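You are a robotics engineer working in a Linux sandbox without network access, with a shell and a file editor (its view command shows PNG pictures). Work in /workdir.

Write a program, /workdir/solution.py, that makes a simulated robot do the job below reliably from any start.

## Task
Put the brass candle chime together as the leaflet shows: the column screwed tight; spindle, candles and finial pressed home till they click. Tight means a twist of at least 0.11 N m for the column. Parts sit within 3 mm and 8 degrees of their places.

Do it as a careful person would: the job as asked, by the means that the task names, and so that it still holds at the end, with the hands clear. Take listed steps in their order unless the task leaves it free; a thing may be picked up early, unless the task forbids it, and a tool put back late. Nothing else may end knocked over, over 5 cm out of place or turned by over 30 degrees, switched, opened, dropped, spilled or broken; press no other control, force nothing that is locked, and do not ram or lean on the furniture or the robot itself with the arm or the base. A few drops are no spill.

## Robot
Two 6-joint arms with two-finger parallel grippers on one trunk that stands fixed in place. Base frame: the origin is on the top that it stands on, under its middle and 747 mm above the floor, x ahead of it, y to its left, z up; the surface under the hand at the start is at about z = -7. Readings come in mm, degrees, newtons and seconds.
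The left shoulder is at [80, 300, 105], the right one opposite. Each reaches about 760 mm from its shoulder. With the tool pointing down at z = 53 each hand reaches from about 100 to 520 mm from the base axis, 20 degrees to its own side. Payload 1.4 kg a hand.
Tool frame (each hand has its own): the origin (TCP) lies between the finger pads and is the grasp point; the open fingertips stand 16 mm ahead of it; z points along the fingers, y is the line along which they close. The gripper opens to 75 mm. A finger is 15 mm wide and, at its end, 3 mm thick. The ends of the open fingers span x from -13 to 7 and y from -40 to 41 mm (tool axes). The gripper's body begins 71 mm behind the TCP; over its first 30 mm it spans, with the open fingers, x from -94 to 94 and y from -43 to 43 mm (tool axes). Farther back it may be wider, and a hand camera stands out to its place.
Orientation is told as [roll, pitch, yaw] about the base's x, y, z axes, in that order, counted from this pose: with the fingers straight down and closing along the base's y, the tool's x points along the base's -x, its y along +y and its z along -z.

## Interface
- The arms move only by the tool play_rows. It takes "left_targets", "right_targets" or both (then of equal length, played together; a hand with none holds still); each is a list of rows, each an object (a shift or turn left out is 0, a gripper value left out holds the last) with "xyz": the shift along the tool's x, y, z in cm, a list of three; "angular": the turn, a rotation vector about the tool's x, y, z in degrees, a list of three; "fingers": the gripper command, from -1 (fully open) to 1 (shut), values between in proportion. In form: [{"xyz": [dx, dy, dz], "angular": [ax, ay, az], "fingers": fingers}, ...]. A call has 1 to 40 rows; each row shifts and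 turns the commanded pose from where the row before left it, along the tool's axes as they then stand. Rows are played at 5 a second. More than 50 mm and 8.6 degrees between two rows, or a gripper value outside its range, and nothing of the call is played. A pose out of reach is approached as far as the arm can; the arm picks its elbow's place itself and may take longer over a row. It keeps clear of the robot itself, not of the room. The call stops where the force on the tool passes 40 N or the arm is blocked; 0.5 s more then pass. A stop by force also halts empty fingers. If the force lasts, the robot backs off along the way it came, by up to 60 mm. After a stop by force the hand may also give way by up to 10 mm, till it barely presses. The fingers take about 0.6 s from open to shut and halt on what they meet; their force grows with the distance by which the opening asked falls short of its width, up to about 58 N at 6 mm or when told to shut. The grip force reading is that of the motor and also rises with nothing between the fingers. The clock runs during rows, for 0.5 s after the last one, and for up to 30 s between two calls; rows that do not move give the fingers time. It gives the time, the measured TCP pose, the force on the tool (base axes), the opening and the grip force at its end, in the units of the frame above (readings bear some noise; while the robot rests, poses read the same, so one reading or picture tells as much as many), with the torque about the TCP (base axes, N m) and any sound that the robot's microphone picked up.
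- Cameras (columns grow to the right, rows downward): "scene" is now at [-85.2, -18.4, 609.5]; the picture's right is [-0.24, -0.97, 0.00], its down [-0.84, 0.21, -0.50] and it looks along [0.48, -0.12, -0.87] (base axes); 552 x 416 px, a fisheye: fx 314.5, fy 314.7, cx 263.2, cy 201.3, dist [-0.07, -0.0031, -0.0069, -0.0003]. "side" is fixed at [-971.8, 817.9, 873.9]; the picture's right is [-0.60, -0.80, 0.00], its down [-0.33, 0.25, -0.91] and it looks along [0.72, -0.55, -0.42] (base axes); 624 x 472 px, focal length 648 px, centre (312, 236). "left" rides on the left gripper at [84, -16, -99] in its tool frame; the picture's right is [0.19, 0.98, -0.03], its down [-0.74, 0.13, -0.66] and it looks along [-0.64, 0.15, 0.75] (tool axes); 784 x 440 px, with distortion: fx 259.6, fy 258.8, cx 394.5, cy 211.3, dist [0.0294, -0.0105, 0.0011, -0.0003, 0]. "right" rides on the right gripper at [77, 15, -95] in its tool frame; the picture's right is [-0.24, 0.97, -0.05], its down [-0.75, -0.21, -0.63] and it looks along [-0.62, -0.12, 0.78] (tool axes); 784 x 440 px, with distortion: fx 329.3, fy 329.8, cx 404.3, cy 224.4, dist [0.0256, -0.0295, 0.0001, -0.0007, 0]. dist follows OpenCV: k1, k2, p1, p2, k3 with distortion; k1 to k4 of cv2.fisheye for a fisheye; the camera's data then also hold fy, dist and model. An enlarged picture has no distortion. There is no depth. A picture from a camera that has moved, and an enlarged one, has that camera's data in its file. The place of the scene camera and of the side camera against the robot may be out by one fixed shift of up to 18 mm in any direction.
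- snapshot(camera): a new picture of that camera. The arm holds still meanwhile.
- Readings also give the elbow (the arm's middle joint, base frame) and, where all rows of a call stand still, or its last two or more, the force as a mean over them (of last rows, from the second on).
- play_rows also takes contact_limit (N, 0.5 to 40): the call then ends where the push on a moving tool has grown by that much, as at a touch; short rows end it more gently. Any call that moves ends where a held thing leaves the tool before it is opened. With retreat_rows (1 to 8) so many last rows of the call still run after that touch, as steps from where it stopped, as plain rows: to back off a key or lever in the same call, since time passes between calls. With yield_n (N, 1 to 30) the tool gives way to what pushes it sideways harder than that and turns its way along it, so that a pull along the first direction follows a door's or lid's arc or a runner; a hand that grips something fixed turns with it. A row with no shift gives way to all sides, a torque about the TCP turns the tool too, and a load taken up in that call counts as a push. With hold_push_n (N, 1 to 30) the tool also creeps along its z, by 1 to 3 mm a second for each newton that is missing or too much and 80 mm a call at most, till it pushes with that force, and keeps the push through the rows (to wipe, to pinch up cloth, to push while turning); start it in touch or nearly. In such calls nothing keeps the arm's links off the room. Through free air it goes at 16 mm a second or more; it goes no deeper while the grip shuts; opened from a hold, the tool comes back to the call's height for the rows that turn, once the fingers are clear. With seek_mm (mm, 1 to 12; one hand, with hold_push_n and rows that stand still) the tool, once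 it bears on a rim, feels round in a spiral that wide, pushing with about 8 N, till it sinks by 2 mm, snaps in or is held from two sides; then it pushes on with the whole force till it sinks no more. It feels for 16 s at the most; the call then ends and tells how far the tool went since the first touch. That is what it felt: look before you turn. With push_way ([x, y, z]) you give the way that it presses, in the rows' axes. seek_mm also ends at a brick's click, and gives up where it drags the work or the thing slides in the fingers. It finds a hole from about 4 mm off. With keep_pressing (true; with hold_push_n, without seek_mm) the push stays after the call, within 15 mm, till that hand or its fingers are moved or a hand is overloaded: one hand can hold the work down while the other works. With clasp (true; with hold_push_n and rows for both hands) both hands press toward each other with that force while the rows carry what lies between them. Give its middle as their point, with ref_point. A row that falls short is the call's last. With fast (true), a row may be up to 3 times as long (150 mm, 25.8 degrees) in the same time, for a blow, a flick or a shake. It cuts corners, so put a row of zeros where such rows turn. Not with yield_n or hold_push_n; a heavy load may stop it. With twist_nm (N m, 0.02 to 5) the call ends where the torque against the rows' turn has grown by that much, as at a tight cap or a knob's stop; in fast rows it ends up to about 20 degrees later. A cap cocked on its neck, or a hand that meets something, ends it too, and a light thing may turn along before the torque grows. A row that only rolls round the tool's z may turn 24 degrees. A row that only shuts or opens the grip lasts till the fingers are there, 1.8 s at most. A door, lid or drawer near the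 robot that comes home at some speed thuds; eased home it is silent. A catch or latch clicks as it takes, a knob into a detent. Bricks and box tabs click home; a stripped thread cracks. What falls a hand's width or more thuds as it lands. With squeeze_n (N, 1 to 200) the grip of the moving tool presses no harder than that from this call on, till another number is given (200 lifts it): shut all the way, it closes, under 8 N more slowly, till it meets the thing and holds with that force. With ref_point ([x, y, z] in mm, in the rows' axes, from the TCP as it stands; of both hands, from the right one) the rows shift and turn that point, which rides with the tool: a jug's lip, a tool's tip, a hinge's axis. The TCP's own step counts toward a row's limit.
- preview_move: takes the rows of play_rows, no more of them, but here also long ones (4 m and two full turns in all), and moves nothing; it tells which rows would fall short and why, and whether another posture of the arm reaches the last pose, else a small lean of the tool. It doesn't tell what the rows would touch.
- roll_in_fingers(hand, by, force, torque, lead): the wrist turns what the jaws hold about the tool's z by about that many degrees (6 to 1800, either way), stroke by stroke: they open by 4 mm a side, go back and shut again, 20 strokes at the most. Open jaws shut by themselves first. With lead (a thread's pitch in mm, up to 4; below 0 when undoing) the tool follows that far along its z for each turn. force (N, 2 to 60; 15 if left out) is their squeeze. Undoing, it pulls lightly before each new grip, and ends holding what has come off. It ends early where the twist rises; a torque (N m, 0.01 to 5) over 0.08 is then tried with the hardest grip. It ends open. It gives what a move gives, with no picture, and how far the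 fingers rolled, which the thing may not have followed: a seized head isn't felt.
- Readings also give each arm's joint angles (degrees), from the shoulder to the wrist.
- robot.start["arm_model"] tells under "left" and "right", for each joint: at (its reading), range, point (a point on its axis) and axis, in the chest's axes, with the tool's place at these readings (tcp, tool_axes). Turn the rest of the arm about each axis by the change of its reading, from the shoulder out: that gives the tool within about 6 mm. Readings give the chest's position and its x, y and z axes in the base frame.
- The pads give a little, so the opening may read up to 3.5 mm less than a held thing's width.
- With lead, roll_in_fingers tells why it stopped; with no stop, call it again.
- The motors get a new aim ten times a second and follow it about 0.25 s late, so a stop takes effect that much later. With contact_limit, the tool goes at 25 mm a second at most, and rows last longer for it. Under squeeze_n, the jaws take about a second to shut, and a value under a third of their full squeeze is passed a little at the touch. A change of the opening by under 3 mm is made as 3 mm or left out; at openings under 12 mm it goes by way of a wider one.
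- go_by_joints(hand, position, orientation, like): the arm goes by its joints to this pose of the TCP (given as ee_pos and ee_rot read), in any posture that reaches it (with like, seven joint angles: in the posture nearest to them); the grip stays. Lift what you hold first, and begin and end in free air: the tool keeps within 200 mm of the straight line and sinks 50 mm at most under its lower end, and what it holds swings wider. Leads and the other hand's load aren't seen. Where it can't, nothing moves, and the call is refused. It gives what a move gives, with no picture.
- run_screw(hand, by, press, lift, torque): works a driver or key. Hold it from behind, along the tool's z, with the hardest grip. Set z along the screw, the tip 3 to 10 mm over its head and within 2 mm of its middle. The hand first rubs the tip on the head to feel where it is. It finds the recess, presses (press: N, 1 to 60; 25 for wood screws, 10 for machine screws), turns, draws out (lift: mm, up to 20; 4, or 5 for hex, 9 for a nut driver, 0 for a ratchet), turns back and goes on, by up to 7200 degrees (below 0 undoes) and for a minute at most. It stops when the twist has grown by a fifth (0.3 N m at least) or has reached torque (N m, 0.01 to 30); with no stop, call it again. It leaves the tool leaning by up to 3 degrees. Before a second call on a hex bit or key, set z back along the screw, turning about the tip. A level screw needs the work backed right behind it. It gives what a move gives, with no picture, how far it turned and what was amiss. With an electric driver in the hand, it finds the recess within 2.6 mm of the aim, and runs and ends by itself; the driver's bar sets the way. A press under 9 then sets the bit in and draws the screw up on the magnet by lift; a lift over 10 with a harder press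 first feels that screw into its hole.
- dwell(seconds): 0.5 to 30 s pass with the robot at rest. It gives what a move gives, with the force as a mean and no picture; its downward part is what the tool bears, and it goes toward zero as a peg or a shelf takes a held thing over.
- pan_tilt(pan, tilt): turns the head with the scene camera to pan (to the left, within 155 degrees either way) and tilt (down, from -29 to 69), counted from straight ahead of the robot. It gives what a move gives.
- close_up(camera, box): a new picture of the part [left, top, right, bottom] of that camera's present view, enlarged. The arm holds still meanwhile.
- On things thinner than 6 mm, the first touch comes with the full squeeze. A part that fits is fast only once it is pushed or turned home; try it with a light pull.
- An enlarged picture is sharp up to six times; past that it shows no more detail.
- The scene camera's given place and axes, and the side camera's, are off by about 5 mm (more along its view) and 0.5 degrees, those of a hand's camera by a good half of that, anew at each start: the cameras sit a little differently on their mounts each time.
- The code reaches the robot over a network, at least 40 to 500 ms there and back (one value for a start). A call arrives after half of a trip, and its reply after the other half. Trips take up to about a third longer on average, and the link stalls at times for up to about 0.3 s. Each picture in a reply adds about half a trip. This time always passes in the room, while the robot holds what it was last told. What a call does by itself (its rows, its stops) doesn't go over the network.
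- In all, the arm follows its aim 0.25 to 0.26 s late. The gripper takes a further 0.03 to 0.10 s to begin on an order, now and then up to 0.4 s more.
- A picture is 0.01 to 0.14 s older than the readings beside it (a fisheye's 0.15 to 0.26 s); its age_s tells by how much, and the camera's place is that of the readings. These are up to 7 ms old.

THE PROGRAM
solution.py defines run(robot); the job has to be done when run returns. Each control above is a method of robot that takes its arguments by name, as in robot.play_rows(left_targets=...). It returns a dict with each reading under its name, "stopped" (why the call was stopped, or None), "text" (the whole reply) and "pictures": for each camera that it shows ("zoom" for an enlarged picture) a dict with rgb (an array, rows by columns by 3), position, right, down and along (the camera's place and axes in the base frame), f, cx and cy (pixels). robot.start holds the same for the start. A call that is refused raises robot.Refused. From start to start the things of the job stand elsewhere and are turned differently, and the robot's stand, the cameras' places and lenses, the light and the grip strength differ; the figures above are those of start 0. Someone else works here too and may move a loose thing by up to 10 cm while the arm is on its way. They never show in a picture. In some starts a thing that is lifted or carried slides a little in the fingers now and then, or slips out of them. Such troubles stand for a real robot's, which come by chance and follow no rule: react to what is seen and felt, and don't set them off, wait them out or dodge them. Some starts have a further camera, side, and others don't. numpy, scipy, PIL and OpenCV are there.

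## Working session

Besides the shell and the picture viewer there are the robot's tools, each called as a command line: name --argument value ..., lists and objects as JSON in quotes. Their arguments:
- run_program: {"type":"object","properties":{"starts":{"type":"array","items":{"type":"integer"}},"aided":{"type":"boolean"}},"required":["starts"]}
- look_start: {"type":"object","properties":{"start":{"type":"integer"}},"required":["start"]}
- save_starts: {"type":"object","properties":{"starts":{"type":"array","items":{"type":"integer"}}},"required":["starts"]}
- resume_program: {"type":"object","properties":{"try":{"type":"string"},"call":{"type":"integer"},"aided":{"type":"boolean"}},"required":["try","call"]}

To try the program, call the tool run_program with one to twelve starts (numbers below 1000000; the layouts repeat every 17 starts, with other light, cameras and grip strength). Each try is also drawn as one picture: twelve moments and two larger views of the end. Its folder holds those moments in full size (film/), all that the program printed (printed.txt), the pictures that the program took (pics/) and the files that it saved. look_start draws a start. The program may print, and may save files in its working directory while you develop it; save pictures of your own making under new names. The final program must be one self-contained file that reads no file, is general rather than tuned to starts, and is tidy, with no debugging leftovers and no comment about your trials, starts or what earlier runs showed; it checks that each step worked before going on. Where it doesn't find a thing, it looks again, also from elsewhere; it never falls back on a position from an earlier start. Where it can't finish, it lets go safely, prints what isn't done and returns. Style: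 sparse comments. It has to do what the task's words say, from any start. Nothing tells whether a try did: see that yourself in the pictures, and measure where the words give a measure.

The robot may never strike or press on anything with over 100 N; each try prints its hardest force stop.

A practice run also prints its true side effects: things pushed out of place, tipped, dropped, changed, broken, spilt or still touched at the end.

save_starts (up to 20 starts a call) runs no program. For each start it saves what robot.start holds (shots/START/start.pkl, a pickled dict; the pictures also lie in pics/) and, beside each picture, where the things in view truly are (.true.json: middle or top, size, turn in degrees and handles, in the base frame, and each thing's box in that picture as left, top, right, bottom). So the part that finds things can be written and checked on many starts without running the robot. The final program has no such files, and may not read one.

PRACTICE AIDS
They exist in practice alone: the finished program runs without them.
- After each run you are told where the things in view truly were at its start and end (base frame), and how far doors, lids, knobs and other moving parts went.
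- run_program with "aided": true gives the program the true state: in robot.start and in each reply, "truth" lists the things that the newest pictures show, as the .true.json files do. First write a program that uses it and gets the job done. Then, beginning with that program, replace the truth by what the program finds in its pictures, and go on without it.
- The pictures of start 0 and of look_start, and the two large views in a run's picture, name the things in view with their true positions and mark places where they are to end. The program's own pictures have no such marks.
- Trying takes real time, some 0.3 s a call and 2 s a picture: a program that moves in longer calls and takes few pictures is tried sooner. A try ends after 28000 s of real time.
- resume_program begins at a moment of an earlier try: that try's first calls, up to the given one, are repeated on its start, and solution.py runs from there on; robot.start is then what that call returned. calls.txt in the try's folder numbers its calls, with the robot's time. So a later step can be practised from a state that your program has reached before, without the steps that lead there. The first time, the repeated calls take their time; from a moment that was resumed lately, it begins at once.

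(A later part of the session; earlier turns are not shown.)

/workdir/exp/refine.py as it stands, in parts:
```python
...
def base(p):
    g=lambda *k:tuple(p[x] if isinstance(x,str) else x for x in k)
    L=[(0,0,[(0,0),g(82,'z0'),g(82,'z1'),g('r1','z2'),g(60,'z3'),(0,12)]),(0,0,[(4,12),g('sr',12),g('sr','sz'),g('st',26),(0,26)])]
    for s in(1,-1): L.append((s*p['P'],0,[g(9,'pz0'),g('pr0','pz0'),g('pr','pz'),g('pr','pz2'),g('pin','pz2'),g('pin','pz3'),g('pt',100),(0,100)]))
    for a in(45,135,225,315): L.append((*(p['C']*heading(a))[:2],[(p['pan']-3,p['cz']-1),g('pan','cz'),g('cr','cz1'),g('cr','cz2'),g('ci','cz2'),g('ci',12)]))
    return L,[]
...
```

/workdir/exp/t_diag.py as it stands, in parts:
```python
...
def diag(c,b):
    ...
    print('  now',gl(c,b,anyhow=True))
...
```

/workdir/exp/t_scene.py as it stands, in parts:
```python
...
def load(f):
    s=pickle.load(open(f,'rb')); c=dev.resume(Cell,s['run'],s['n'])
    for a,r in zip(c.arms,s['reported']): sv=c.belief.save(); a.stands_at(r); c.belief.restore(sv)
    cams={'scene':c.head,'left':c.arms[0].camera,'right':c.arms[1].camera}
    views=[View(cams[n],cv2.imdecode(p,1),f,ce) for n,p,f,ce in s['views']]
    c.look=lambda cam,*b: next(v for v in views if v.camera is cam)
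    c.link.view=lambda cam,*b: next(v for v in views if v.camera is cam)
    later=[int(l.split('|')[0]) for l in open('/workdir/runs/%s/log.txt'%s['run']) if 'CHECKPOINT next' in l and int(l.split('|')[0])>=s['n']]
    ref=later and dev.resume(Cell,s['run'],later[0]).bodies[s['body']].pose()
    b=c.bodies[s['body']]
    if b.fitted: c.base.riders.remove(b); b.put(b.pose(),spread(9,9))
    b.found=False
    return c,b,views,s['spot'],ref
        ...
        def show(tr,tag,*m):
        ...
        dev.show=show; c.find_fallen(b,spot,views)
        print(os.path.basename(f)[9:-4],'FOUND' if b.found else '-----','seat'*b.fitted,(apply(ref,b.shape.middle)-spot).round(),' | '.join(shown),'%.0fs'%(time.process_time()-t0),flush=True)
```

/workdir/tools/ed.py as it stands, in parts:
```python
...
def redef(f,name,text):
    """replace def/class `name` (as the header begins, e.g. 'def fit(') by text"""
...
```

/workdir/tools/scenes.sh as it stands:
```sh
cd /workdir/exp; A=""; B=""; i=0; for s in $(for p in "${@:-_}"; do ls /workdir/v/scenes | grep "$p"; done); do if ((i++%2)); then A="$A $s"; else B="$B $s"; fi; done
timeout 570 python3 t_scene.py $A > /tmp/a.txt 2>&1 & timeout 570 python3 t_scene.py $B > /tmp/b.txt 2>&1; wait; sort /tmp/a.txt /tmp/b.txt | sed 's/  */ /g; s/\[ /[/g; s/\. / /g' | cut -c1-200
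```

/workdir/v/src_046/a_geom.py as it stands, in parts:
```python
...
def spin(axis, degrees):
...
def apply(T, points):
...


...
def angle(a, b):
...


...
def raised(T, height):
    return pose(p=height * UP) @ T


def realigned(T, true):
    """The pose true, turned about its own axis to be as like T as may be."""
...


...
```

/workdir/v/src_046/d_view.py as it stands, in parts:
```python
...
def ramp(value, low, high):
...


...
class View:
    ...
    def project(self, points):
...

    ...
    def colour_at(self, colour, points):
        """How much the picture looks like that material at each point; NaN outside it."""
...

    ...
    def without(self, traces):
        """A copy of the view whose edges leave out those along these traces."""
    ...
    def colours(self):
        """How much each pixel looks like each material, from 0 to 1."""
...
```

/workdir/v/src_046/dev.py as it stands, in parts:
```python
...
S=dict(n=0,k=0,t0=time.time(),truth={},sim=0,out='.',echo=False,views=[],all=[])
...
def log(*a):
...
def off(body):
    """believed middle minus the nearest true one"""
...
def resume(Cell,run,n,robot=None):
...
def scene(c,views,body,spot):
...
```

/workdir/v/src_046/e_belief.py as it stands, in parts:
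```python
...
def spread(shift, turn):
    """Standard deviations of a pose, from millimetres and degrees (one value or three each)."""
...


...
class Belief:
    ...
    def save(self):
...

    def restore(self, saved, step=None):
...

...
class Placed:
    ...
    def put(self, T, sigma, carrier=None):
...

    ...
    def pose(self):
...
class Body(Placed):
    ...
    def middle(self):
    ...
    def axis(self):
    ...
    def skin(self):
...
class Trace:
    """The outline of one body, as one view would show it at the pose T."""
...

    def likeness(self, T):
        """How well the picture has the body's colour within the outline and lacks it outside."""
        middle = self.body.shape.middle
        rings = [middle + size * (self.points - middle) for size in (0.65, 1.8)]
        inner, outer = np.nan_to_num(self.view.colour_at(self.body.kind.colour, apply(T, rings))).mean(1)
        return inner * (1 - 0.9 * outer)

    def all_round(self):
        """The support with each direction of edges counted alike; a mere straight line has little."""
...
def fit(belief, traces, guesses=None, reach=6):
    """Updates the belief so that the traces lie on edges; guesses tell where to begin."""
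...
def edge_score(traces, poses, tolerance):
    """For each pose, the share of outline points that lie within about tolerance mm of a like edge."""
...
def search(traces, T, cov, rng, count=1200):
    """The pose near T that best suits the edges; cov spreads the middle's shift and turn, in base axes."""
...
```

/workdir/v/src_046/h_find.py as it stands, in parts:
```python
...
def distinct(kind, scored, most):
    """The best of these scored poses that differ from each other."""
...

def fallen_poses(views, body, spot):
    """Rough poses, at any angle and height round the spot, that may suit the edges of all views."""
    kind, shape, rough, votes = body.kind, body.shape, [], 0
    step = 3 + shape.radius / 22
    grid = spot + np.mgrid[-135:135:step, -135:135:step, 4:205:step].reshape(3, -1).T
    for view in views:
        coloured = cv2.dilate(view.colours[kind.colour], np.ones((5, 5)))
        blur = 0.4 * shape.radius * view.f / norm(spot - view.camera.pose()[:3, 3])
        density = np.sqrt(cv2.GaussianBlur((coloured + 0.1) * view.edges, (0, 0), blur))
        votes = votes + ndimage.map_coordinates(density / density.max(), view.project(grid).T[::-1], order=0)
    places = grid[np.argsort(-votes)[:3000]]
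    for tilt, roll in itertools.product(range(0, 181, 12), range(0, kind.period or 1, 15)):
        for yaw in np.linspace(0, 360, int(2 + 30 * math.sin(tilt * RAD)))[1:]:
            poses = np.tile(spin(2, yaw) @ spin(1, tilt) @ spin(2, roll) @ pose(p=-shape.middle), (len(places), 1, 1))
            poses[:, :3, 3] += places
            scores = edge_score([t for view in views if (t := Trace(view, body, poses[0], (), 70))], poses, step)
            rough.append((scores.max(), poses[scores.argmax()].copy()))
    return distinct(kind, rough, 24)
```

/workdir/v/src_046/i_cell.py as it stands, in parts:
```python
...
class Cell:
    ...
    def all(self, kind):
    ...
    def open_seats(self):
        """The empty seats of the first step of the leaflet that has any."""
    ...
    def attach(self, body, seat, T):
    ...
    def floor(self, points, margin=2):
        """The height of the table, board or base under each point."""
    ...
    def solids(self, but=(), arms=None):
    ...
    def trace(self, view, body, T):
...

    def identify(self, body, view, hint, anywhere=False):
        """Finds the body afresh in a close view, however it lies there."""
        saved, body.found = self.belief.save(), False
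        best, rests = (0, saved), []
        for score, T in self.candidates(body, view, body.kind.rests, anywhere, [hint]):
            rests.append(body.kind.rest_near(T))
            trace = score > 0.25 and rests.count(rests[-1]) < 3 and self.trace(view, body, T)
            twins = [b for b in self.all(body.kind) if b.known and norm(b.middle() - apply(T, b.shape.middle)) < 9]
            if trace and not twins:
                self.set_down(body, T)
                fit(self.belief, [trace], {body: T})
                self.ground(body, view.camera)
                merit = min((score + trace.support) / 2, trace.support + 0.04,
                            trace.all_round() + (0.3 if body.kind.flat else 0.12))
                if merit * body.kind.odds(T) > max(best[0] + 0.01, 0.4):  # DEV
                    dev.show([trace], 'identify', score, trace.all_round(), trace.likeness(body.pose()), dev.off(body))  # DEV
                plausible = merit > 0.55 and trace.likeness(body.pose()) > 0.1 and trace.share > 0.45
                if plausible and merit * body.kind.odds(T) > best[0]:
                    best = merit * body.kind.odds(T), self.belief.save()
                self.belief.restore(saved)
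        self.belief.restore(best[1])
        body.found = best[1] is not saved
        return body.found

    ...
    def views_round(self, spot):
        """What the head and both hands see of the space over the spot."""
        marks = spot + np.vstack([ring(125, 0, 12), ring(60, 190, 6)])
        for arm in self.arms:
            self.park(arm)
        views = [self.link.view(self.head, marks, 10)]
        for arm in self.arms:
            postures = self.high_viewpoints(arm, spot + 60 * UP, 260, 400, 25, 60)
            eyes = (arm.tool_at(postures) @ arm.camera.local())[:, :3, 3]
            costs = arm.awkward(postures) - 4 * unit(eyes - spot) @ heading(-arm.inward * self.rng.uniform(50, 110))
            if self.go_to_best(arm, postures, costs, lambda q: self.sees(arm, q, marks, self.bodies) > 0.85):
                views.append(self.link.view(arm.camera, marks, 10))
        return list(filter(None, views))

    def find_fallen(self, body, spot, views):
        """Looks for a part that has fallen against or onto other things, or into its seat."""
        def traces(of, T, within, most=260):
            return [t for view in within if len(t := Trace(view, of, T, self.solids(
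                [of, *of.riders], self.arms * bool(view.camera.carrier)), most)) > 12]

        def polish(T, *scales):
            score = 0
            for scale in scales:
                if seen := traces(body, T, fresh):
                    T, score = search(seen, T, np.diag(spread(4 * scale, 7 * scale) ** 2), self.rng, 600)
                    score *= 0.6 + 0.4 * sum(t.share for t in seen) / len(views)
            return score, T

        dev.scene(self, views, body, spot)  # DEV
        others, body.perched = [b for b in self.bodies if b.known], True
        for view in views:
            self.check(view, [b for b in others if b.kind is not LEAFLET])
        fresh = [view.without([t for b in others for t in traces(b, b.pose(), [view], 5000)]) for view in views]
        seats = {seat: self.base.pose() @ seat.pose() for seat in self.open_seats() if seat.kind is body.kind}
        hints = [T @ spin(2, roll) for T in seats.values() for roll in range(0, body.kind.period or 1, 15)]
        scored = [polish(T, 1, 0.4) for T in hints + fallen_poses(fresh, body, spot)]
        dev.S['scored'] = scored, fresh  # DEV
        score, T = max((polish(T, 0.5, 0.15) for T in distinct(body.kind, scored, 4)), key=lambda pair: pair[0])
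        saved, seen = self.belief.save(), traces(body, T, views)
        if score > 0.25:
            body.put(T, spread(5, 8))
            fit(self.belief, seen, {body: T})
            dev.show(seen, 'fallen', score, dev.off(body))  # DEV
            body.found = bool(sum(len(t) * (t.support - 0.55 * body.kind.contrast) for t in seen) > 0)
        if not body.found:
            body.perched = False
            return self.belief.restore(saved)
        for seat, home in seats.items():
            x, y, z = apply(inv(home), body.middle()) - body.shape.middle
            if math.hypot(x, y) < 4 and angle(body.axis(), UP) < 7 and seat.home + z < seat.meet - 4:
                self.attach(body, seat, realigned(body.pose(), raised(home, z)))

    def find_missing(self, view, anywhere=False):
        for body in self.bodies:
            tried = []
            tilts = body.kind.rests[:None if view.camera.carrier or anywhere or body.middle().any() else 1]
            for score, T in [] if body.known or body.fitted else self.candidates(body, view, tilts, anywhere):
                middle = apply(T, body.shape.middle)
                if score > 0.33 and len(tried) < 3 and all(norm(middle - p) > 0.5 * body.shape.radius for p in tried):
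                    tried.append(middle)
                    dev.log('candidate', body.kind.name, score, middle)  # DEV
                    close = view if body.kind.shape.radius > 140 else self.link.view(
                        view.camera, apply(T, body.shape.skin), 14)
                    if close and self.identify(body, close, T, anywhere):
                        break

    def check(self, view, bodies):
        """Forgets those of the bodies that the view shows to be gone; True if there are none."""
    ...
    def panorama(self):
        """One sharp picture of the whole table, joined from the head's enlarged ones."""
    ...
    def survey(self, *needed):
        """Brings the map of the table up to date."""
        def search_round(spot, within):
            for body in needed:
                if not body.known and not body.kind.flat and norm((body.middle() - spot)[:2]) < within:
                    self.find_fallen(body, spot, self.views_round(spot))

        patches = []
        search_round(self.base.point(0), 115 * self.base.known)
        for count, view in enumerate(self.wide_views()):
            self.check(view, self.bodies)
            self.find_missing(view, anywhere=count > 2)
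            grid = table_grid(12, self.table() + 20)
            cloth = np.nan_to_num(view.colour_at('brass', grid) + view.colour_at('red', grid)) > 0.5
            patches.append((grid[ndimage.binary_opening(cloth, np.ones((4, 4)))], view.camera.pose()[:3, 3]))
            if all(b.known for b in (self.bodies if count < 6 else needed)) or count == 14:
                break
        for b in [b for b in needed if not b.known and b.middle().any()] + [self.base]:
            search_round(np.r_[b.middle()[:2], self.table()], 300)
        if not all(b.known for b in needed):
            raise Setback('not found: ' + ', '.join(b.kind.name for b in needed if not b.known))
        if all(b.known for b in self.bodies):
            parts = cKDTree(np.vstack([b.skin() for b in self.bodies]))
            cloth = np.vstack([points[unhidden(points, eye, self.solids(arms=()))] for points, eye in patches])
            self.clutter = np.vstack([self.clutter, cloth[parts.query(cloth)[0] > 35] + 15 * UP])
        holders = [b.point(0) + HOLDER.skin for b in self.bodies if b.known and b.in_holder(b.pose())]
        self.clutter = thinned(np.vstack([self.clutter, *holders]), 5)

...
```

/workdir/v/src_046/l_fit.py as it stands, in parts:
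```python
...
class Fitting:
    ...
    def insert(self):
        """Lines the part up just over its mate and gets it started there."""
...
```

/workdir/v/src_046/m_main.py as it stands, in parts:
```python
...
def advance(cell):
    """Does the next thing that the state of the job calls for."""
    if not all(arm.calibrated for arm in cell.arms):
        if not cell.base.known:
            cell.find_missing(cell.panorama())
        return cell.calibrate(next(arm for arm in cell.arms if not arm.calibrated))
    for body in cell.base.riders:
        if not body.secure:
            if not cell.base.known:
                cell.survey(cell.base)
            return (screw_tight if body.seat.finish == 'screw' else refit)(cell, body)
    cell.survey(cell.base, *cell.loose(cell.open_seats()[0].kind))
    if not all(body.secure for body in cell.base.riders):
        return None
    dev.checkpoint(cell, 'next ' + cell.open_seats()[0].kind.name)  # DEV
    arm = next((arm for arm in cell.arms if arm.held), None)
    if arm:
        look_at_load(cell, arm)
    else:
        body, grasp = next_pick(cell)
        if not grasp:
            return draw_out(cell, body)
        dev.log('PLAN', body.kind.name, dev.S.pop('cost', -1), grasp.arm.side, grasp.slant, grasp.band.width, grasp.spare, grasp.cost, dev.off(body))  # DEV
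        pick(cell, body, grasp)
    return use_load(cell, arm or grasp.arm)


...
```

View /workdir/v/m.jpg

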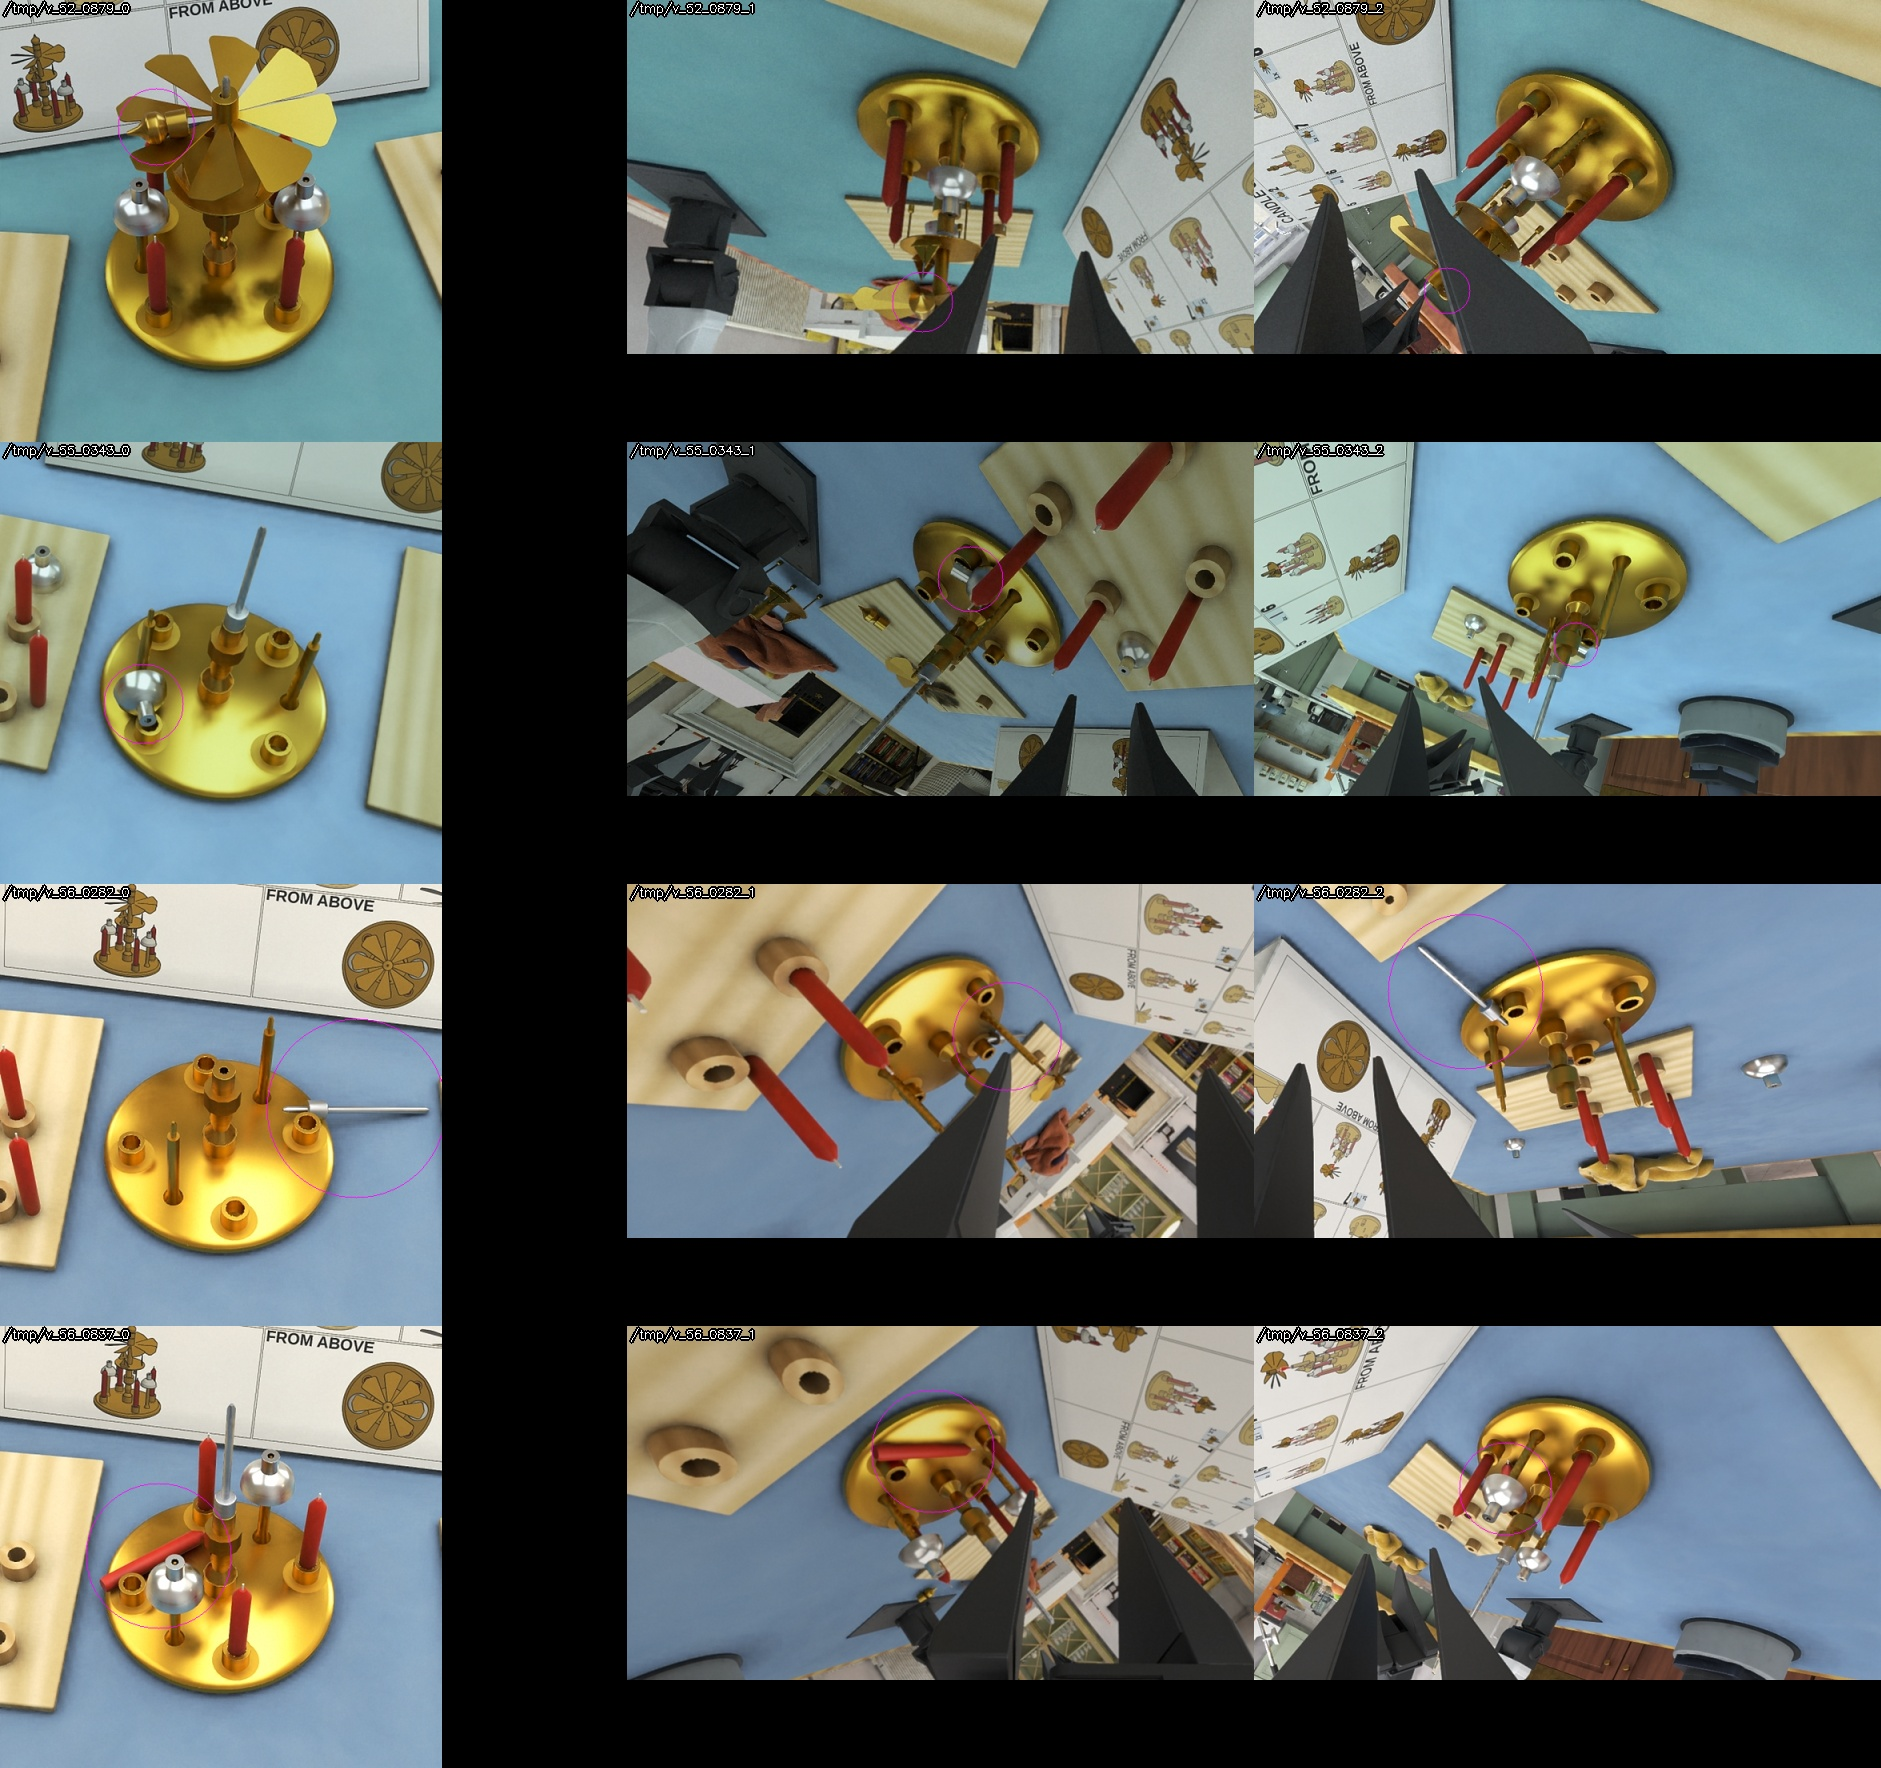

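```bash
cd /workdir && python3 - <<'E'
import sys; sys.path.insert(0,'tools'); from ed import *
redef('h_find.py','def fallen_poses(','''
def fallen_poses(views, body, spot, gaps):
    """Rough poses, at any angle and height round the spot, that may suit the edges of the views."""
    def pooled(scores):
        """The part may be hidden in one of the views."""
        return np.sum(scores, 0) - 0.7 * np.min(scores, 0) * (len(scores) > 2)

    kind, shape, rough, votes = body.kind, body.shape, [], []
    step = 3 + shape.radius / 22
    grid = spot + np.mgrid[-135:135:step, -135:135:step, 4:205:step].reshape(3, -1).T
    grid = grid[gaps(grid) < 0.8 * shape.radius]
    for view in views:
        coloured = cv2.dilate(view.colours[kind.colour], np.ones((5, 5)))
        blur = 0.4 * shape.radius * view.f / norm(spot - view.camera.pose()[:3, 3])
        density = cv2.GaussianBlur((coloured + 0.05) * view.edges, (0, 0), blur)
        density = ndimage.map_coordinates(density, view.project(grid).T[::-1], order=0)
        votes.append(density / (density + np.percentile(density, 90) + 1e-6))
    places = grid[np.argsort(-pooled(votes))[:5000]]
    for tilt, roll in itertools.product(range(0, 181, 12), range(0, kind.period or 1, 15)):
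        for yaw in np.linspace(0, 360, int(2 + 30 * math.sin(tilt * RAD)))[1:]:
            poses = np.tile(spin(2, yaw) @ spin(1, tilt) @ spin(2, roll) @ pose(p=-shape.middle), (len(places), 1, 1))
            poses[:, :3, 3] += places
            scores = pooled([edge_score([t], poses, step) if (t := Trace(view, body, poses[0], (), 70))
                             else np.zeros(len(poses)) for view in views])
            rough.append((scores.max(), poses[scores.argmax()].copy()))
    return distinct(kind, rough, 30)
''')
redef('e_belief.py','def likeness(','''
    def colouring(self, T, size=0.65):
        """How much of the body's colour the picture has along the outline, shrunk or grown to that size."""
        points = self.body.shape.middle * (1 - size) + size * self.points
        return np.nan_to_num(self.view.colour_at(self.body.kind.colour, apply(T, points))).mean()

    def likeness(self, T):
        return self.colouring(T) * (1 - 0.9 * self.colouring(T, 1.8))
''')
redef('i_cell.py','def find_fallen(','''
    def find_fallen(self, body, spot, views):
        """Looks for a part that has fallen against or onto other things, or into its seat."""
        def traces(of, T, within, most=260):
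            return [t for view in within if len(t := Trace(view, of, T, self.solids(
                [of, *of.riders], self.arms * bool(view.camera.carrier)), most)) > 12]

        def gaps(points):
            return np.minimum(points[:, 2] - self.floor(points, -4), props.query(points, distance_upper_bound=70)[0])

        def polish(T, *scales):
            score = 0
            for scale in scales:
                if len(seen := traces(body, T, fresh)) < 2:
                    return 0, T
                T, score = search(seen, T, np.diag(spread(4 * scale, 7 * scale) ** 2), self.rng, 600)
                score *= (0.6 + 0.4 * sum(t.share for t in seen) / len(views)
                          ) * min(0.5 + np.mean([t.colouring(T) for t in seen]), 1)
            return score * ramp(abs(gaps(apply(T, body.shape.skin)).min()), 25, 5), T

        dev.scene(self, views, body, spot)  # DEV
        others = [b for b in self.bodies if b.known and b.kind is not LEAFLET]
        for view in views:
            self.check(view, others)
            self.find_missing(view, others)
        others, body.perched = [b for b in self.bodies if b.known], True
        props = cKDTree(np.vstack([b.skin() for b in others] + [self.clutter]))
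        fresh = [view.without([t for b in others for t in traces(b, b.pose(), [view], 5000)]) for view in views]
        seats = {seat: self.base.pose() @ seat.pose() for seat in self.open_seats() if seat.kind is body.kind}
        hints = [T @ spin(2, roll) for T in seats.values() for roll in range(0, body.kind.period or 1, 15)]
        scored = [polish(T, 1, 0.4) for T in hints + fallen_poses(fresh, body, spot, gaps)]
        dev.S['scored'] = scored, fresh  # DEV
        saved = self.belief.save()
        best = 0.52 * body.kind.contrast, saved
        for score, T in (polish(T, 0.5, 0.15) for T in distinct(body.kind, scored, 6)):
            if score > 0.25 and (seen := traces(body, T, views)):
                body.put(T, spread(5, 8))
                fit(self.belief, seen, {body: T})
                dev.show(seen, 'fallen', score, dev.off(body))  # DEV
                merit = sum(len(t) * t.support for t in seen) / (sum(map(len, seen)) + 15)
                if merit > best[0]:
                    best = merit, self.belief.save()
                self.belief.restore(saved)
        self.belief.restore(best[1])
        body.found = body.perched = best[1] is not saved
        for seat, home in seats.items() if body.found else ():
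            x, y, z = apply(inv(home), body.middle()) - body.shape.middle
            if math.hypot(x, y) < 4 and angle(body.axis(), UP) < 7 and seat.home + z < seat.meet - 4:
                self.attach(body, seat, realigned(body.pose(), raised(home, z)))
''')
sub('i_cell.py','''    def find_missing(self, view, anywhere=False):
        for body in self.bodies:''','''    def find_missing(self, view, bodies, anywhere=False):
        for body in bodies:''')
sub('i_cell.py','self.find_missing(view, anywhere=count > 2)','self.find_missing(view, self.bodies, anywhere=count > 2)')
sub('m_main.py','cell.find_missing(cell.panorama())','cell.find_missing(cell.panorama(), cell.bodies)')
sub('i_cell.py','spot + 60 * UP, 260, 400, 25, 60)','spot + 60 * UP, 260, 400, self.rng.uniform(35, 55), 70)')
E
sed -i "s/' | '.join(shown)/' | '.join(shown[:3])/" exp/t_scene.py; bash tools/scenes.sh | sed 's/0\././g'
```

```text
 ~~~~~^^^^^^^^^^^^^^^^^^^^
 ~^^^^^^^^
 ~~~~~~~~~~~~~^^^^^^^^^^^^^^
 dev.show(seen, 'fallen', score, dev.off(body)) # DEV
 dev.show=show; c.find_fallen(b,spot,views)
 if tag=='fallen': shown.append(' '.join('%.2f(%d)'%(t.support,len(t)) for t in tr)+' s%.2f d%.0f a%.0f'%(m[0],norm(b.middle()-apply(ref,b.shape.middle)),angle(b.axis(),ref[:3,2]))); [cv2.imwrite('/tm
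 return np.asarray(points, float) @ T[:3, :3].T + T[:3, 3]
 ~~~~~~~~^^^^^^^^^^^^^^^^^^^^^^^^^^^^^^^^^^^^^^
 File "/workdir/exp/t_scene.py", line 22, in show
 File "/workdir/exp/t_scene.py", line 23, in <module>
 File "/workdir/src/a_geom.py", line 60, in apply
 File "/workdir/src/i_cell.py", line 277, in find_fallen
51_0088_col FOUND [49 -2 24.] .61(254) .59(183) .66(260) s.48 d0 a0 | .45(260) .34(179) .44(258) s.26 d17 a180 12s
51_0414_bel FOUND seat [15 52 86.] .89(191) .81(202) .83(187) s.46 d0 a0 | .66(134) .41(180) .26(164) s.26 d27 a167 10s
51_0717_car FOUND seat [-0 0 115.] .75(251) .48(176) .73(254) s.37 d1 a0 | .72(251) .47(174) .73(256) s.38 d1 a0 | .75(248) .47(165) .74(252) s.38 d1 a0 62s
52_0288_spi FOUND seat [-0 -0 138.] .83(174) .53(175) .83(172) s.46 d0 a0 | .29(150) .44(146) .60(147) s.25 d184 a41 | .34(174) .19(185) .53(182) s.29 d156 a36 19s
52_0471_can FOUND seat [130 117 16.] .86(137) .86(133) .72(133) s.45 d197 a80 8s
52_0963_fin ----- [-11 34 167.] .28(103) .42(69) s.36 d219 a106 | .22(175) .41(148) s.30 d213 a167 | .34(173) .51(148) s.29 d217 a37 6s
53_0601_car FOUND seat [-0 0 115.] .74(254) .55(210) .78(223) s.43 d0 a0 | .72(254) .57(210) .78(230) s.41 d0 a0 | .73(254) .56(208) .77(224) s.43 d0 a0 61s
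53_0755_fin FOUND [122 -60 9.] .25(22) .61(182) .70(180) s.42 d0 a0 | .39(15) .33(186) .43(162) s.28 d12 a174 8s
54_0484_can FOUND [-75 59 14.] .89(161) .90(144) .72(78) s.54 d11 a180 | .82(135) .90(118) .75(55) s.60 d0 a0 8s
55_0314_bel FOUND [-24 55 34.] .76(199) .63(120) .67(85) s.35 d1 a1 13s
55_0691_car FOUND seat [-0 0 115.] .75(254) .80(247) .76(255) s.46 d0 a0 | .74(255) .75(243) .71(254) s.49 d0 a0 | .76(254) .75(247) .73(253) s.49 d0 a0 61s
56_0282_spi FOUND [31 -101 14.] .26(199) .68(128) .34(174) s.36 d166 a38 | .55(186) .42(151) .52(193) s.42 d4 a6 12s
56_0655_can FOUND [34 47 25.] .69(165) .71(161) .58(56) s.40 d9 a180 | .90(62) .55(33) s.37 d31 a25 | .90(124) .40(124) .19(90) s.26 d12 a1 32s
56_0922_can FOUND [88 83 6.] .93(157) .86(154) .66(74) s.42 d0 a0 | .77(164) .72(163) .69(59) s.47 d10 a180 | .75(73) .57(131) .16(109) s.29 d82 a37 34s
57_0367_spi ----- [338 638 6.] .20(198) .56(173) s.41 d696 a83 5s
Traceback (most recent call last):
TypeError: list indices must be integers or slices, not tuple
```

```bash
cd /workdir && python3 - <<'E'
import sys; sys.path.insert(0,'tools'); from ed import *
sub('i_cell.py','''        saved = self.belief.save()
        best = 0.52 * body.kind.contrast, saved
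        for score, T in (polish(T, 0.5, 0.15) for T in distinct(body.kind, scored, 6)):
''','''        reverse = pose(p=body.shape.middle) @ spin(0, 180) @ pose(p=-body.shape.middle)
        scored += [polish(T @ reverse, 2, 0.8, 0.4) for T in distinct(body.kind, scored, 3)]
        best = 0.52 * body.kind.contrast, (saved := self.belief.save())
        for score, T in (polish(T, 0.5, 0.15) for T in distinct(body.kind, scored, 6)):
''')
sub('/workdir/exp/t_scene.py',"ref=later and dev.resume(Cell,s['run'],later[0]).bodies[s['body']].pose()","ref=dev.resume(Cell,s['run'],later[0]).bodies[s['body']].pose() if later else c.base.pose()@c.open_seats()[0].pose()")
sub('/workdir/exp/t_scene.py',"shown.append(' '","shown.append('m%.2f '%(sum(len(t)*t.support for t in tr)/(15+sum(map(len,tr))))+' '")
sub('/workdir/exp/t_scene.py',"' | '.join(shown[:3])","' | '.join(sorted(shown)[::-1][:2])")
E
bash tools/scenes.sh _fin _can _fan _bel _spi _col | sed 's/0\././g'
```

```text
51_0088_col FOUND [49 -2 24.] m.63 .63(252) .62(179) .66(260) s.44 d1 a0 | m.41 .46(259) .36(182) .43(257) s.27 d17 a179 11s
51_0414_bel FOUND seat [15 52 86.] m.81 .87(191) .80(202) .84(186) s.48 d0 a0 | m.30 .78(161) .14(202) .06(177) s.26 d7 a109 12s
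51_0825_fin FOUND seat [-0 -0 199.] m.70 .80(167) .53(131) .79(177) s.46 d2 a0 | m.39 .32(183) .32(113) .53(186) s.26 d4 a68 11s
52_0288_spi FOUND seat [-0 -0 138.] m.71 .84(174) .53(175) .83(172) s.47 d0 a0 | m.57 .48(162) .78(158) .52(158) s.35 d163 a32 23s
52_0358_bel FOUND seat [-3 54 86.] m.80 .89(198) .73(205) .89(123) s.43 d0 a0 | m.43 .45(174) .46(126) .42(112) s.32 d155 a50 10s
52_0471_can FOUND seat [130 117 16.] m.79 .86(137) .86(133) .72(133) s.46 d197 a80 | m.73 .77(126) .76(123) .73(124) s.41 d197 a100 12s
52_0879_fin ----- [-14 40 167.] m.48 .53(148) .47(124) s.35 d0 a2 | m.47 .44(70) .56(81) .49(74) s.25 d222 a86 11s
52_0963_fin ----- [-11 34 167.] m.47 .55(59) .50(62) s.31 d230 a35 | m.42 .37(174) .52(148) s.31 d217 a36 8s
52_0972_fin FOUND [-14 40 167.] m.55 .59(180) .72(131) .12(52) s.39 d0 a0 | m.47 .66(38) .47(49) s.39 d224 a97 11s
53_0667_fan FOUND [22 15 141.] m.67 .78(245) .79(155) .50(197) s.41 d0 a0 | m.67 .78(244) .78(161) .50(195) s.41 d0 a0 25s
53_0755_fin FOUND [122 -60 9.] m.62 .28(22) .61(175) .71(177) s.49 d0 a0 | m.33 .06(23) .21(167) .52(167) s.25 d1 a45 9s
54_0094_col FOUND [31 41 24.] m.65 .71(252) .69(260) .58(250) s.46 d0 a0 | m.46 .43(251) .59(256) .37(260) s.34 d18 a179 9s
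54_0484_can FOUND [-75 59 14.] m.83 .89(162) .90(146) .72(79) s.53 d11 a180 | m.80 .83(134) .90(118) .74(54) s.60 d0 a0 9s
54_0844_fan ----- [68 236 2.] 26s
55_0314_bel FOUND [-24 55 34.] m.68 .75(201) .66(119) .67(85) s.34 d1 a1 14s
55_0343_bel FOUND [-24 55 34.] m.62 .75(200) .50(115) .54(48) s.33 d2 a1 15s
55_0840_fin ----- [193 -0 1.] 12s
56_0282_spi FOUND [31 -101 14.] m.46 .38(197) .66(158) .41(208) s.36 d158 a163 | m.40 .40(196) .40(158) .43(195) s.31 d3 a6 14s
56_0458_bel FOUND [-86 105 16.] m.56 .60(203) .55(202) .56(199) s.48 d0 a1 | m.35 .44(135) .34(207) .32(201) s.28 d10 a37 15s
56_0655_can FOUND [34 47 25.] m.73 .81(157) .80(154) .55(69) s.51 d0 a0 | m.67 .90(63) .55(33) s.37 d31 a25 31s
56_0837_can ----- [21 43 19.] m.49 .71(116) .48(155) .23(62) s.53 d2 a2 | m.33 .73(83) .14(151) s.34 d12 a22 16s
56_0922_can FOUND [88 83 6.] m.83 .95(156) .86(155) .65(71) s.55 d0 a0 | m.71 .77(164) .72(163) .69(59) s.47 d10 a180 33s
56_0939_can FOUND [84 78 6.] m.70 .73(146) .68(163) .78(142) s.26 d64 a84 | m.69 .83(129) .69(158) .65(167) s.26 d71 a92 20s
57_0367_spi ----- [338 638 6.] m.36 .21(199) .55(177) s.32 d697 a84 | m.23 .23(213) .25(198) s.27 d675 a93 6s
```

```bash
cd /workdir && python3 - <<'E'
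import sys; sys.path.insert(0,'tools'); from ed import *
redef('i_cell.py','def find_fallen(','''
    def traces_in(self, views, body, T, most=260):
        """The head's views were taken with the arms out of its way."""
        return [t for view in views if len(t := Trace(view, body, T, self.solids(
            [body, *body.riders], self.arms * bool(view.camera.carrier)), most)) > 12]

    def fallen_candidates(self, body, spot, views, hints):
        """The likeliest poses round the spot, at any angle, in which the body rests on something."""
        def gaps(points):
            return np.minimum(points[:, 2] - self.floor(points, -4), props.query(points, distance_upper_bound=70)[0])

        def polish(T, *scales):
            for scale in scales:
                if len(seen := self.traces_in(views, body, T)) < 2 or self.has_twin(body, T):
                    return 0, T
                T, score = search(seen, T, np.diag(spread(4 * scale, 7 * scale) ** 2), self.rng, 600)
            score *= 0.6 + 0.4 * sum(t.share for t in seen) / len(views)
            score *= min(0.5 + np.mean([t.colouring(T) for t in seen]), 1)
            return score * ramp(abs(gaps(apply(T, body.shape.skin)).min()), 25, 5), T

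        others = [b for b in self.bodies if b.known]
        props = cKDTree(np.vstack([b.skin() for b in others] + [self.clutter]))
        views = [view.without([t for b in others for t in self.traces_in([view], b, b.pose(), 5000)]) for view in views]
        scored = [polish(T, 1, 0.4) for T in hints + fallen_poses(views, body, spot, gaps)]
        scored = [polish(T, 0.5, 0.15) for T in distinct(body.kind, scored, 8)]
        dev.log('fallen scores', [s for s, _ in scored])  # DEV
        return distinct(body.kind, [pair for pair in scored if pair[0] > 0.25], 4)

    def find_fallen(self, body, spot, views):
        """Looks for a part that has fallen against or onto other things, or into its seat."""
        dev.scene(self, views, body, spot)  # DEV
        near = [b for b in self.bodies if b.known and norm(b.middle() - spot) < 130 + b.shape.radius]
        for view in views:
            self.check(view, near)
            self.find_missing(view, near)
        seats = {seat: self.base.pose() @ seat.pose() for seat in self.open_seats() if seat.kind is body.kind}
        hints = [T @ spin(2, roll) for T in seats.values() for roll in range(0, body.kind.period or 1, 15)]
        reverse = pose(p=body.shape.middle) @ spin(0, 180) @ pose(p=-body.shape.middle)
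        best, body.perched = (0.52 * body.kind.contrast, saved := self.belief.save()), True
        for guess in self.fallen_candidates(body, spot, views, hints):
            close = [v for view in views if (v := self.link.view(view.camera, apply(guess, body.shape.skin), 16))]
            for T in (guess, guess @ reverse):
                for scale in (1.5, 0.5, 0.15)[T is guess:]:
                    if seen := [t for view in close if (t := self.trace(view, body, T))]:
                        T = search(seen, T, np.diag(spread(4 * scale, 5 * scale) ** 2), self.rng)[0]
                if len(seen) > 1:
                    body.put(T, spread(5, 8))
                    fit(self.belief, seen, {body: T})
                    merit = sum(len(t) * (2 * t.support + t.all_round()) / 3 for t in seen) / (sum(map(len, seen)) + 15)
                    dev.show(seen, 'fallen', merit, dev.off(body))  # DEV
                    best = max(best, (merit, self.belief.save()), key=lambda pair: pair[0])
                    self.belief.restore(saved)
            if best[0] > 0.68:
                break
        self.belief.restore(best[1])
        body.found = body.perched = best[1] is not saved
        for seat, home in seats.items() if body.found else ():
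            x, y, z = apply(inv(home), body.middle()) - body.shape.middle
            if math.hypot(x, y) < 4 and angle(body.axis(), UP) < 7 and seat.home + z < seat.meet - 4:
                self.attach(body, seat, realigned(body.pose(), raised(home, z)))
''')
sub('i_cell.py','''            twins = [b for b in self.all(body.kind) if b.known and norm(b.middle() - apply(T, b.shape.middle)) < 9]
            if trace and not twins:
''','''            if trace and not self.has_twin(body, T):
''')
sub('i_cell.py','''    def identify(self''','''    def has_twin(self, body, T):
        """Whether a like part is known to be where the body would be at T."""
        return any(b.known and norm(b.middle() - apply(T, b.shape.middle)) < 12 for b in self.all(body.kind))

    def identify(self''')
sub('/workdir/exp/t_scene.py',"(sum(len(t)*t.support for t in tr)/(15+sum(map(len,tr))))","m[0]")
sub('/workdir/exp/t_scene.py',"' s%.2f d%.0f a%.0f'%(m[0],","' d%.0f a%.0f'%(")
E
bash tools/scenes.sh _fin _can _fan _bel _spi _col | sed 's/0\././g; s/\[.*\]//'
```

```text
51_0088_col FOUND  m.56 .56(253) .60(185) .58(259) d0 a0 | m.54 .55(253) .64(188) .53(259) d0 a1 13s
51_0414_bel FOUND seat  m.81 .89(191) .80(203) .80(190) d0 a0 | m.34 .59(139) .32(168) .20(181) d25 a162 13s
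51_0825_fin FOUND seat  m.69 .83(164) .52(133) .79(177) d2 a0 | m.31 .36(168) .26(126) .34(165) d10 a177 12s
52_0288_spi FOUND seat  m.68 .84(174) .55(173) .85(173) d0 a0 | m.31 .35(195) .30(201) .49(200) d10 a180 12s
52_0358_bel FOUND seat  m.81 .89(198) .74(202) .89(120) d0 a0 | m.33 .44(162) .33(207) .26(118) d19 a169 12s
52_0471_can FOUND seat  m.71 .86(137) .86(133) .72(133) d197 a80 | m.71 .86(120) .85(118) .82(117) d195 a100 12s
52_0879_fin -----  m.47 .62(75) .47(90) .48(74) d224 a6 | m.45 .49(175) .49(122) d0 a3 13s
52_0963_fin -----  m.49 .49(61) .69(45) d223 a156 | m.39 .37(169) .51(148) d218 a35 9s
52_0972_fin FOUND  m.53 .60(175) .69(132) .07(50) d0 a0 | m.30 .28(173) .37(134) .32(25) d24 a176 12s
53_0667_fan FOUND  m.68 .80(247) .82(154) .49(198) d0 a0 | m.67 .79(247) .77(153) .49(197) d0 a0 38s
53_0755_fin FOUND  m.60 .37(20) .59(162) .71(187) d0 a0 | m.60 .30(20) .61(165) .71(190) d0 a0 12s
54_0094_col FOUND  m.64 .73(251) .70(259) .58(249) d0 a0 | m.64 .72(252) .70(259) .58(251) d0 a0 13s
54_0484_can FOUND  m.77 .87(162) .90(146) .73(76) d11 a180 | m.70 .83(134) .89(119) .75(53) d0 a0 12s
54_0844_fan -----  36s
55_0314_bel -----  12s
55_0343_bel FOUND  m.56 .70(201) .45(114) .59(49) d1 a1 | m.18 .12(165) .20(95) .39(40) d17 a168 13s
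55_0840_fin -----  m.29 .26(181) .52(95) .21(129) d188 a125 | m.19 .23(190) .20(164) .12(55) d193 a51 13s
56_0282_spi FOUND  m.45 .55(188) .45(149) .50(193) d4 a6 | m.41 .36(198) .45(152) .48(198) d3 a6 12s
56_0458_bel FOUND  m.55 .62(201) .54(202) .53(200) d0 a0 | m.18 .19(200) .10(206) .27(200) d9 a164 12s
56_0655_can FOUND  m.60 .90(63) .58(33) d31 a25 | m.58 .70(165) .69(161) .61(57) d10 a180 12s
56_0837_can -----  m.49 .72(111) .47(157) .26(59) d2 a2 | m.48 .73(116) .42(156) .26(63) d2 a2 13s
56_0922_can FOUND  m.77 .93(156) .85(157) .63(76) d0 a0 | m.58 .73(165) .71(164) .68(59) d9 a180 12s
56_0939_can FOUND  m.69 .91(156) .79(152) .22(46) d1 a0 | m.56 .77(164) .72(163) .30(27) d11 a180 12s
57_0367_spi -----  m.31 .54(194) .21(193) d721 a116 | m.31 .23(199) .48(176) d699 a85 6s
```

```bash
cd /workdir && cat > exp/t_scene3.py <<'E'
from t_scene import *; import h_find,i_cell
for pat in sys.argv[1:]:
  for f in sorted(glob.glob('/workdir/v/scenes/*%s*'%pat)):
    c,b,views,spot,ref=load(f); m=apply(ref,b.shape.middle); out=[]
    def dist(kind,scored,most):
        L=sys._getframe(1).f_locals
        if 'places' in L:
            k=norm(L['grid']-m,axis=1).argmin(); p=L['pooled'](L['votes']); out.append('voterank %d/%d'%((p>p[k]).sum(),len(p)))
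        D=distinct(kind,scored,most*3); sc={id(T):s for s,T in scored}
        good=[(i,sc[id(T)],norm(apply(T,b.shape.middle)-m),angle(T[:3,2],ref[:3,2])) for i,T in enumerate(D) if norm(apply(T,b.shape.middle)-m)<14 and abs(T[:3,2]@ref[:3,2])>.9]
        out.append('[%d: top%.2f '%(most,sc[id(D[0])] if D else 0)+' '.join('#%d %.2f d%.0f a%.0f'%g for g in good[:2])+']'); return D[:most]
    h_find.distinct=i_cell.distinct=dist; dev.show=lambda *a:0; c.find_missing=lambda *a:0
    c.find_fallen(b,spot,views); print(os.path.basename(f)[9:-4],*out,[x.kind.name[:4] for x in c.bodies if not x.known],flush=True)
E
cd exp; python3 t_scene3.py 56_0655 55_0314 56_0282 52_0963 & python3 t_scene3.py 56_0837 52_0879 55_0343 54_0484; wait
```

```text
56_0837_can voterank 37/22029 [30: top1.67 #0 1.67 d5 a8 #7 1.59 d6 a172] [8: top0.30 #0 0.30 d12 a178 #1 0.29 d9 a159] [4: top0.32 #0 0.32 d12 a176] ['base', 'part', 'colu', 'cand', 'cand', 'cand', 'cand', 'bell', 'bell', 'spin']
56_0655_can voterank 35/39537 [30: top1.46 #0 1.46 d1 a176 #1 1.45 d12 a9] [8: top0.42 #0 0.42 d10 a179] [4: top0.45 #0 0.45 d10 a180] []
52_0879_fin voterank 475/56936 [30: top1.62 #2 1.59 d0 a2] [8: top0.38 #0 0.38 d0 a2] [4: top0.35 #0 0.35 d0 a1] ['fini']
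55_0314_bel voterank 3252/37507 [30: top1.34 ] [8: top0.21 #0 0.21 d6 a7] [4: top0.00 ] ['bell']
55_0343_bel voterank 424/37443 [30: top1.30 #0 1.30 d2 a5] [8: top0.34 #0 0.34 d1 a2] [4: top0.36 #0 0.36 d1 a2] []
56_0282_spi voterank 2778/33594 [30: top1.63 #0 1.63 d5 a3 #19 1.46 d5 a177] [8: top0.45 #0 0.45 d2 a2 #3 0.34 d5 a177] [4: top0.48 #0 0.48 d2 a2 #2 0.33 d5 a177] []
54_0484_can voterank 5/38910 [30: top1.61 #0 1.61 d10 a171 #1 1.56 d1 a5] [8: top0.63 #0 0.63 d10 a180 #1 0.56 d0 a0] [4: top0.59 #0 0.59 d0 a1 #1 0.57 d10 a180] []
52_0963_fin voterank 267/56951 [30: top1.33 ] [8: top0.35 ] [4: top0.35 ] ['fini']
```

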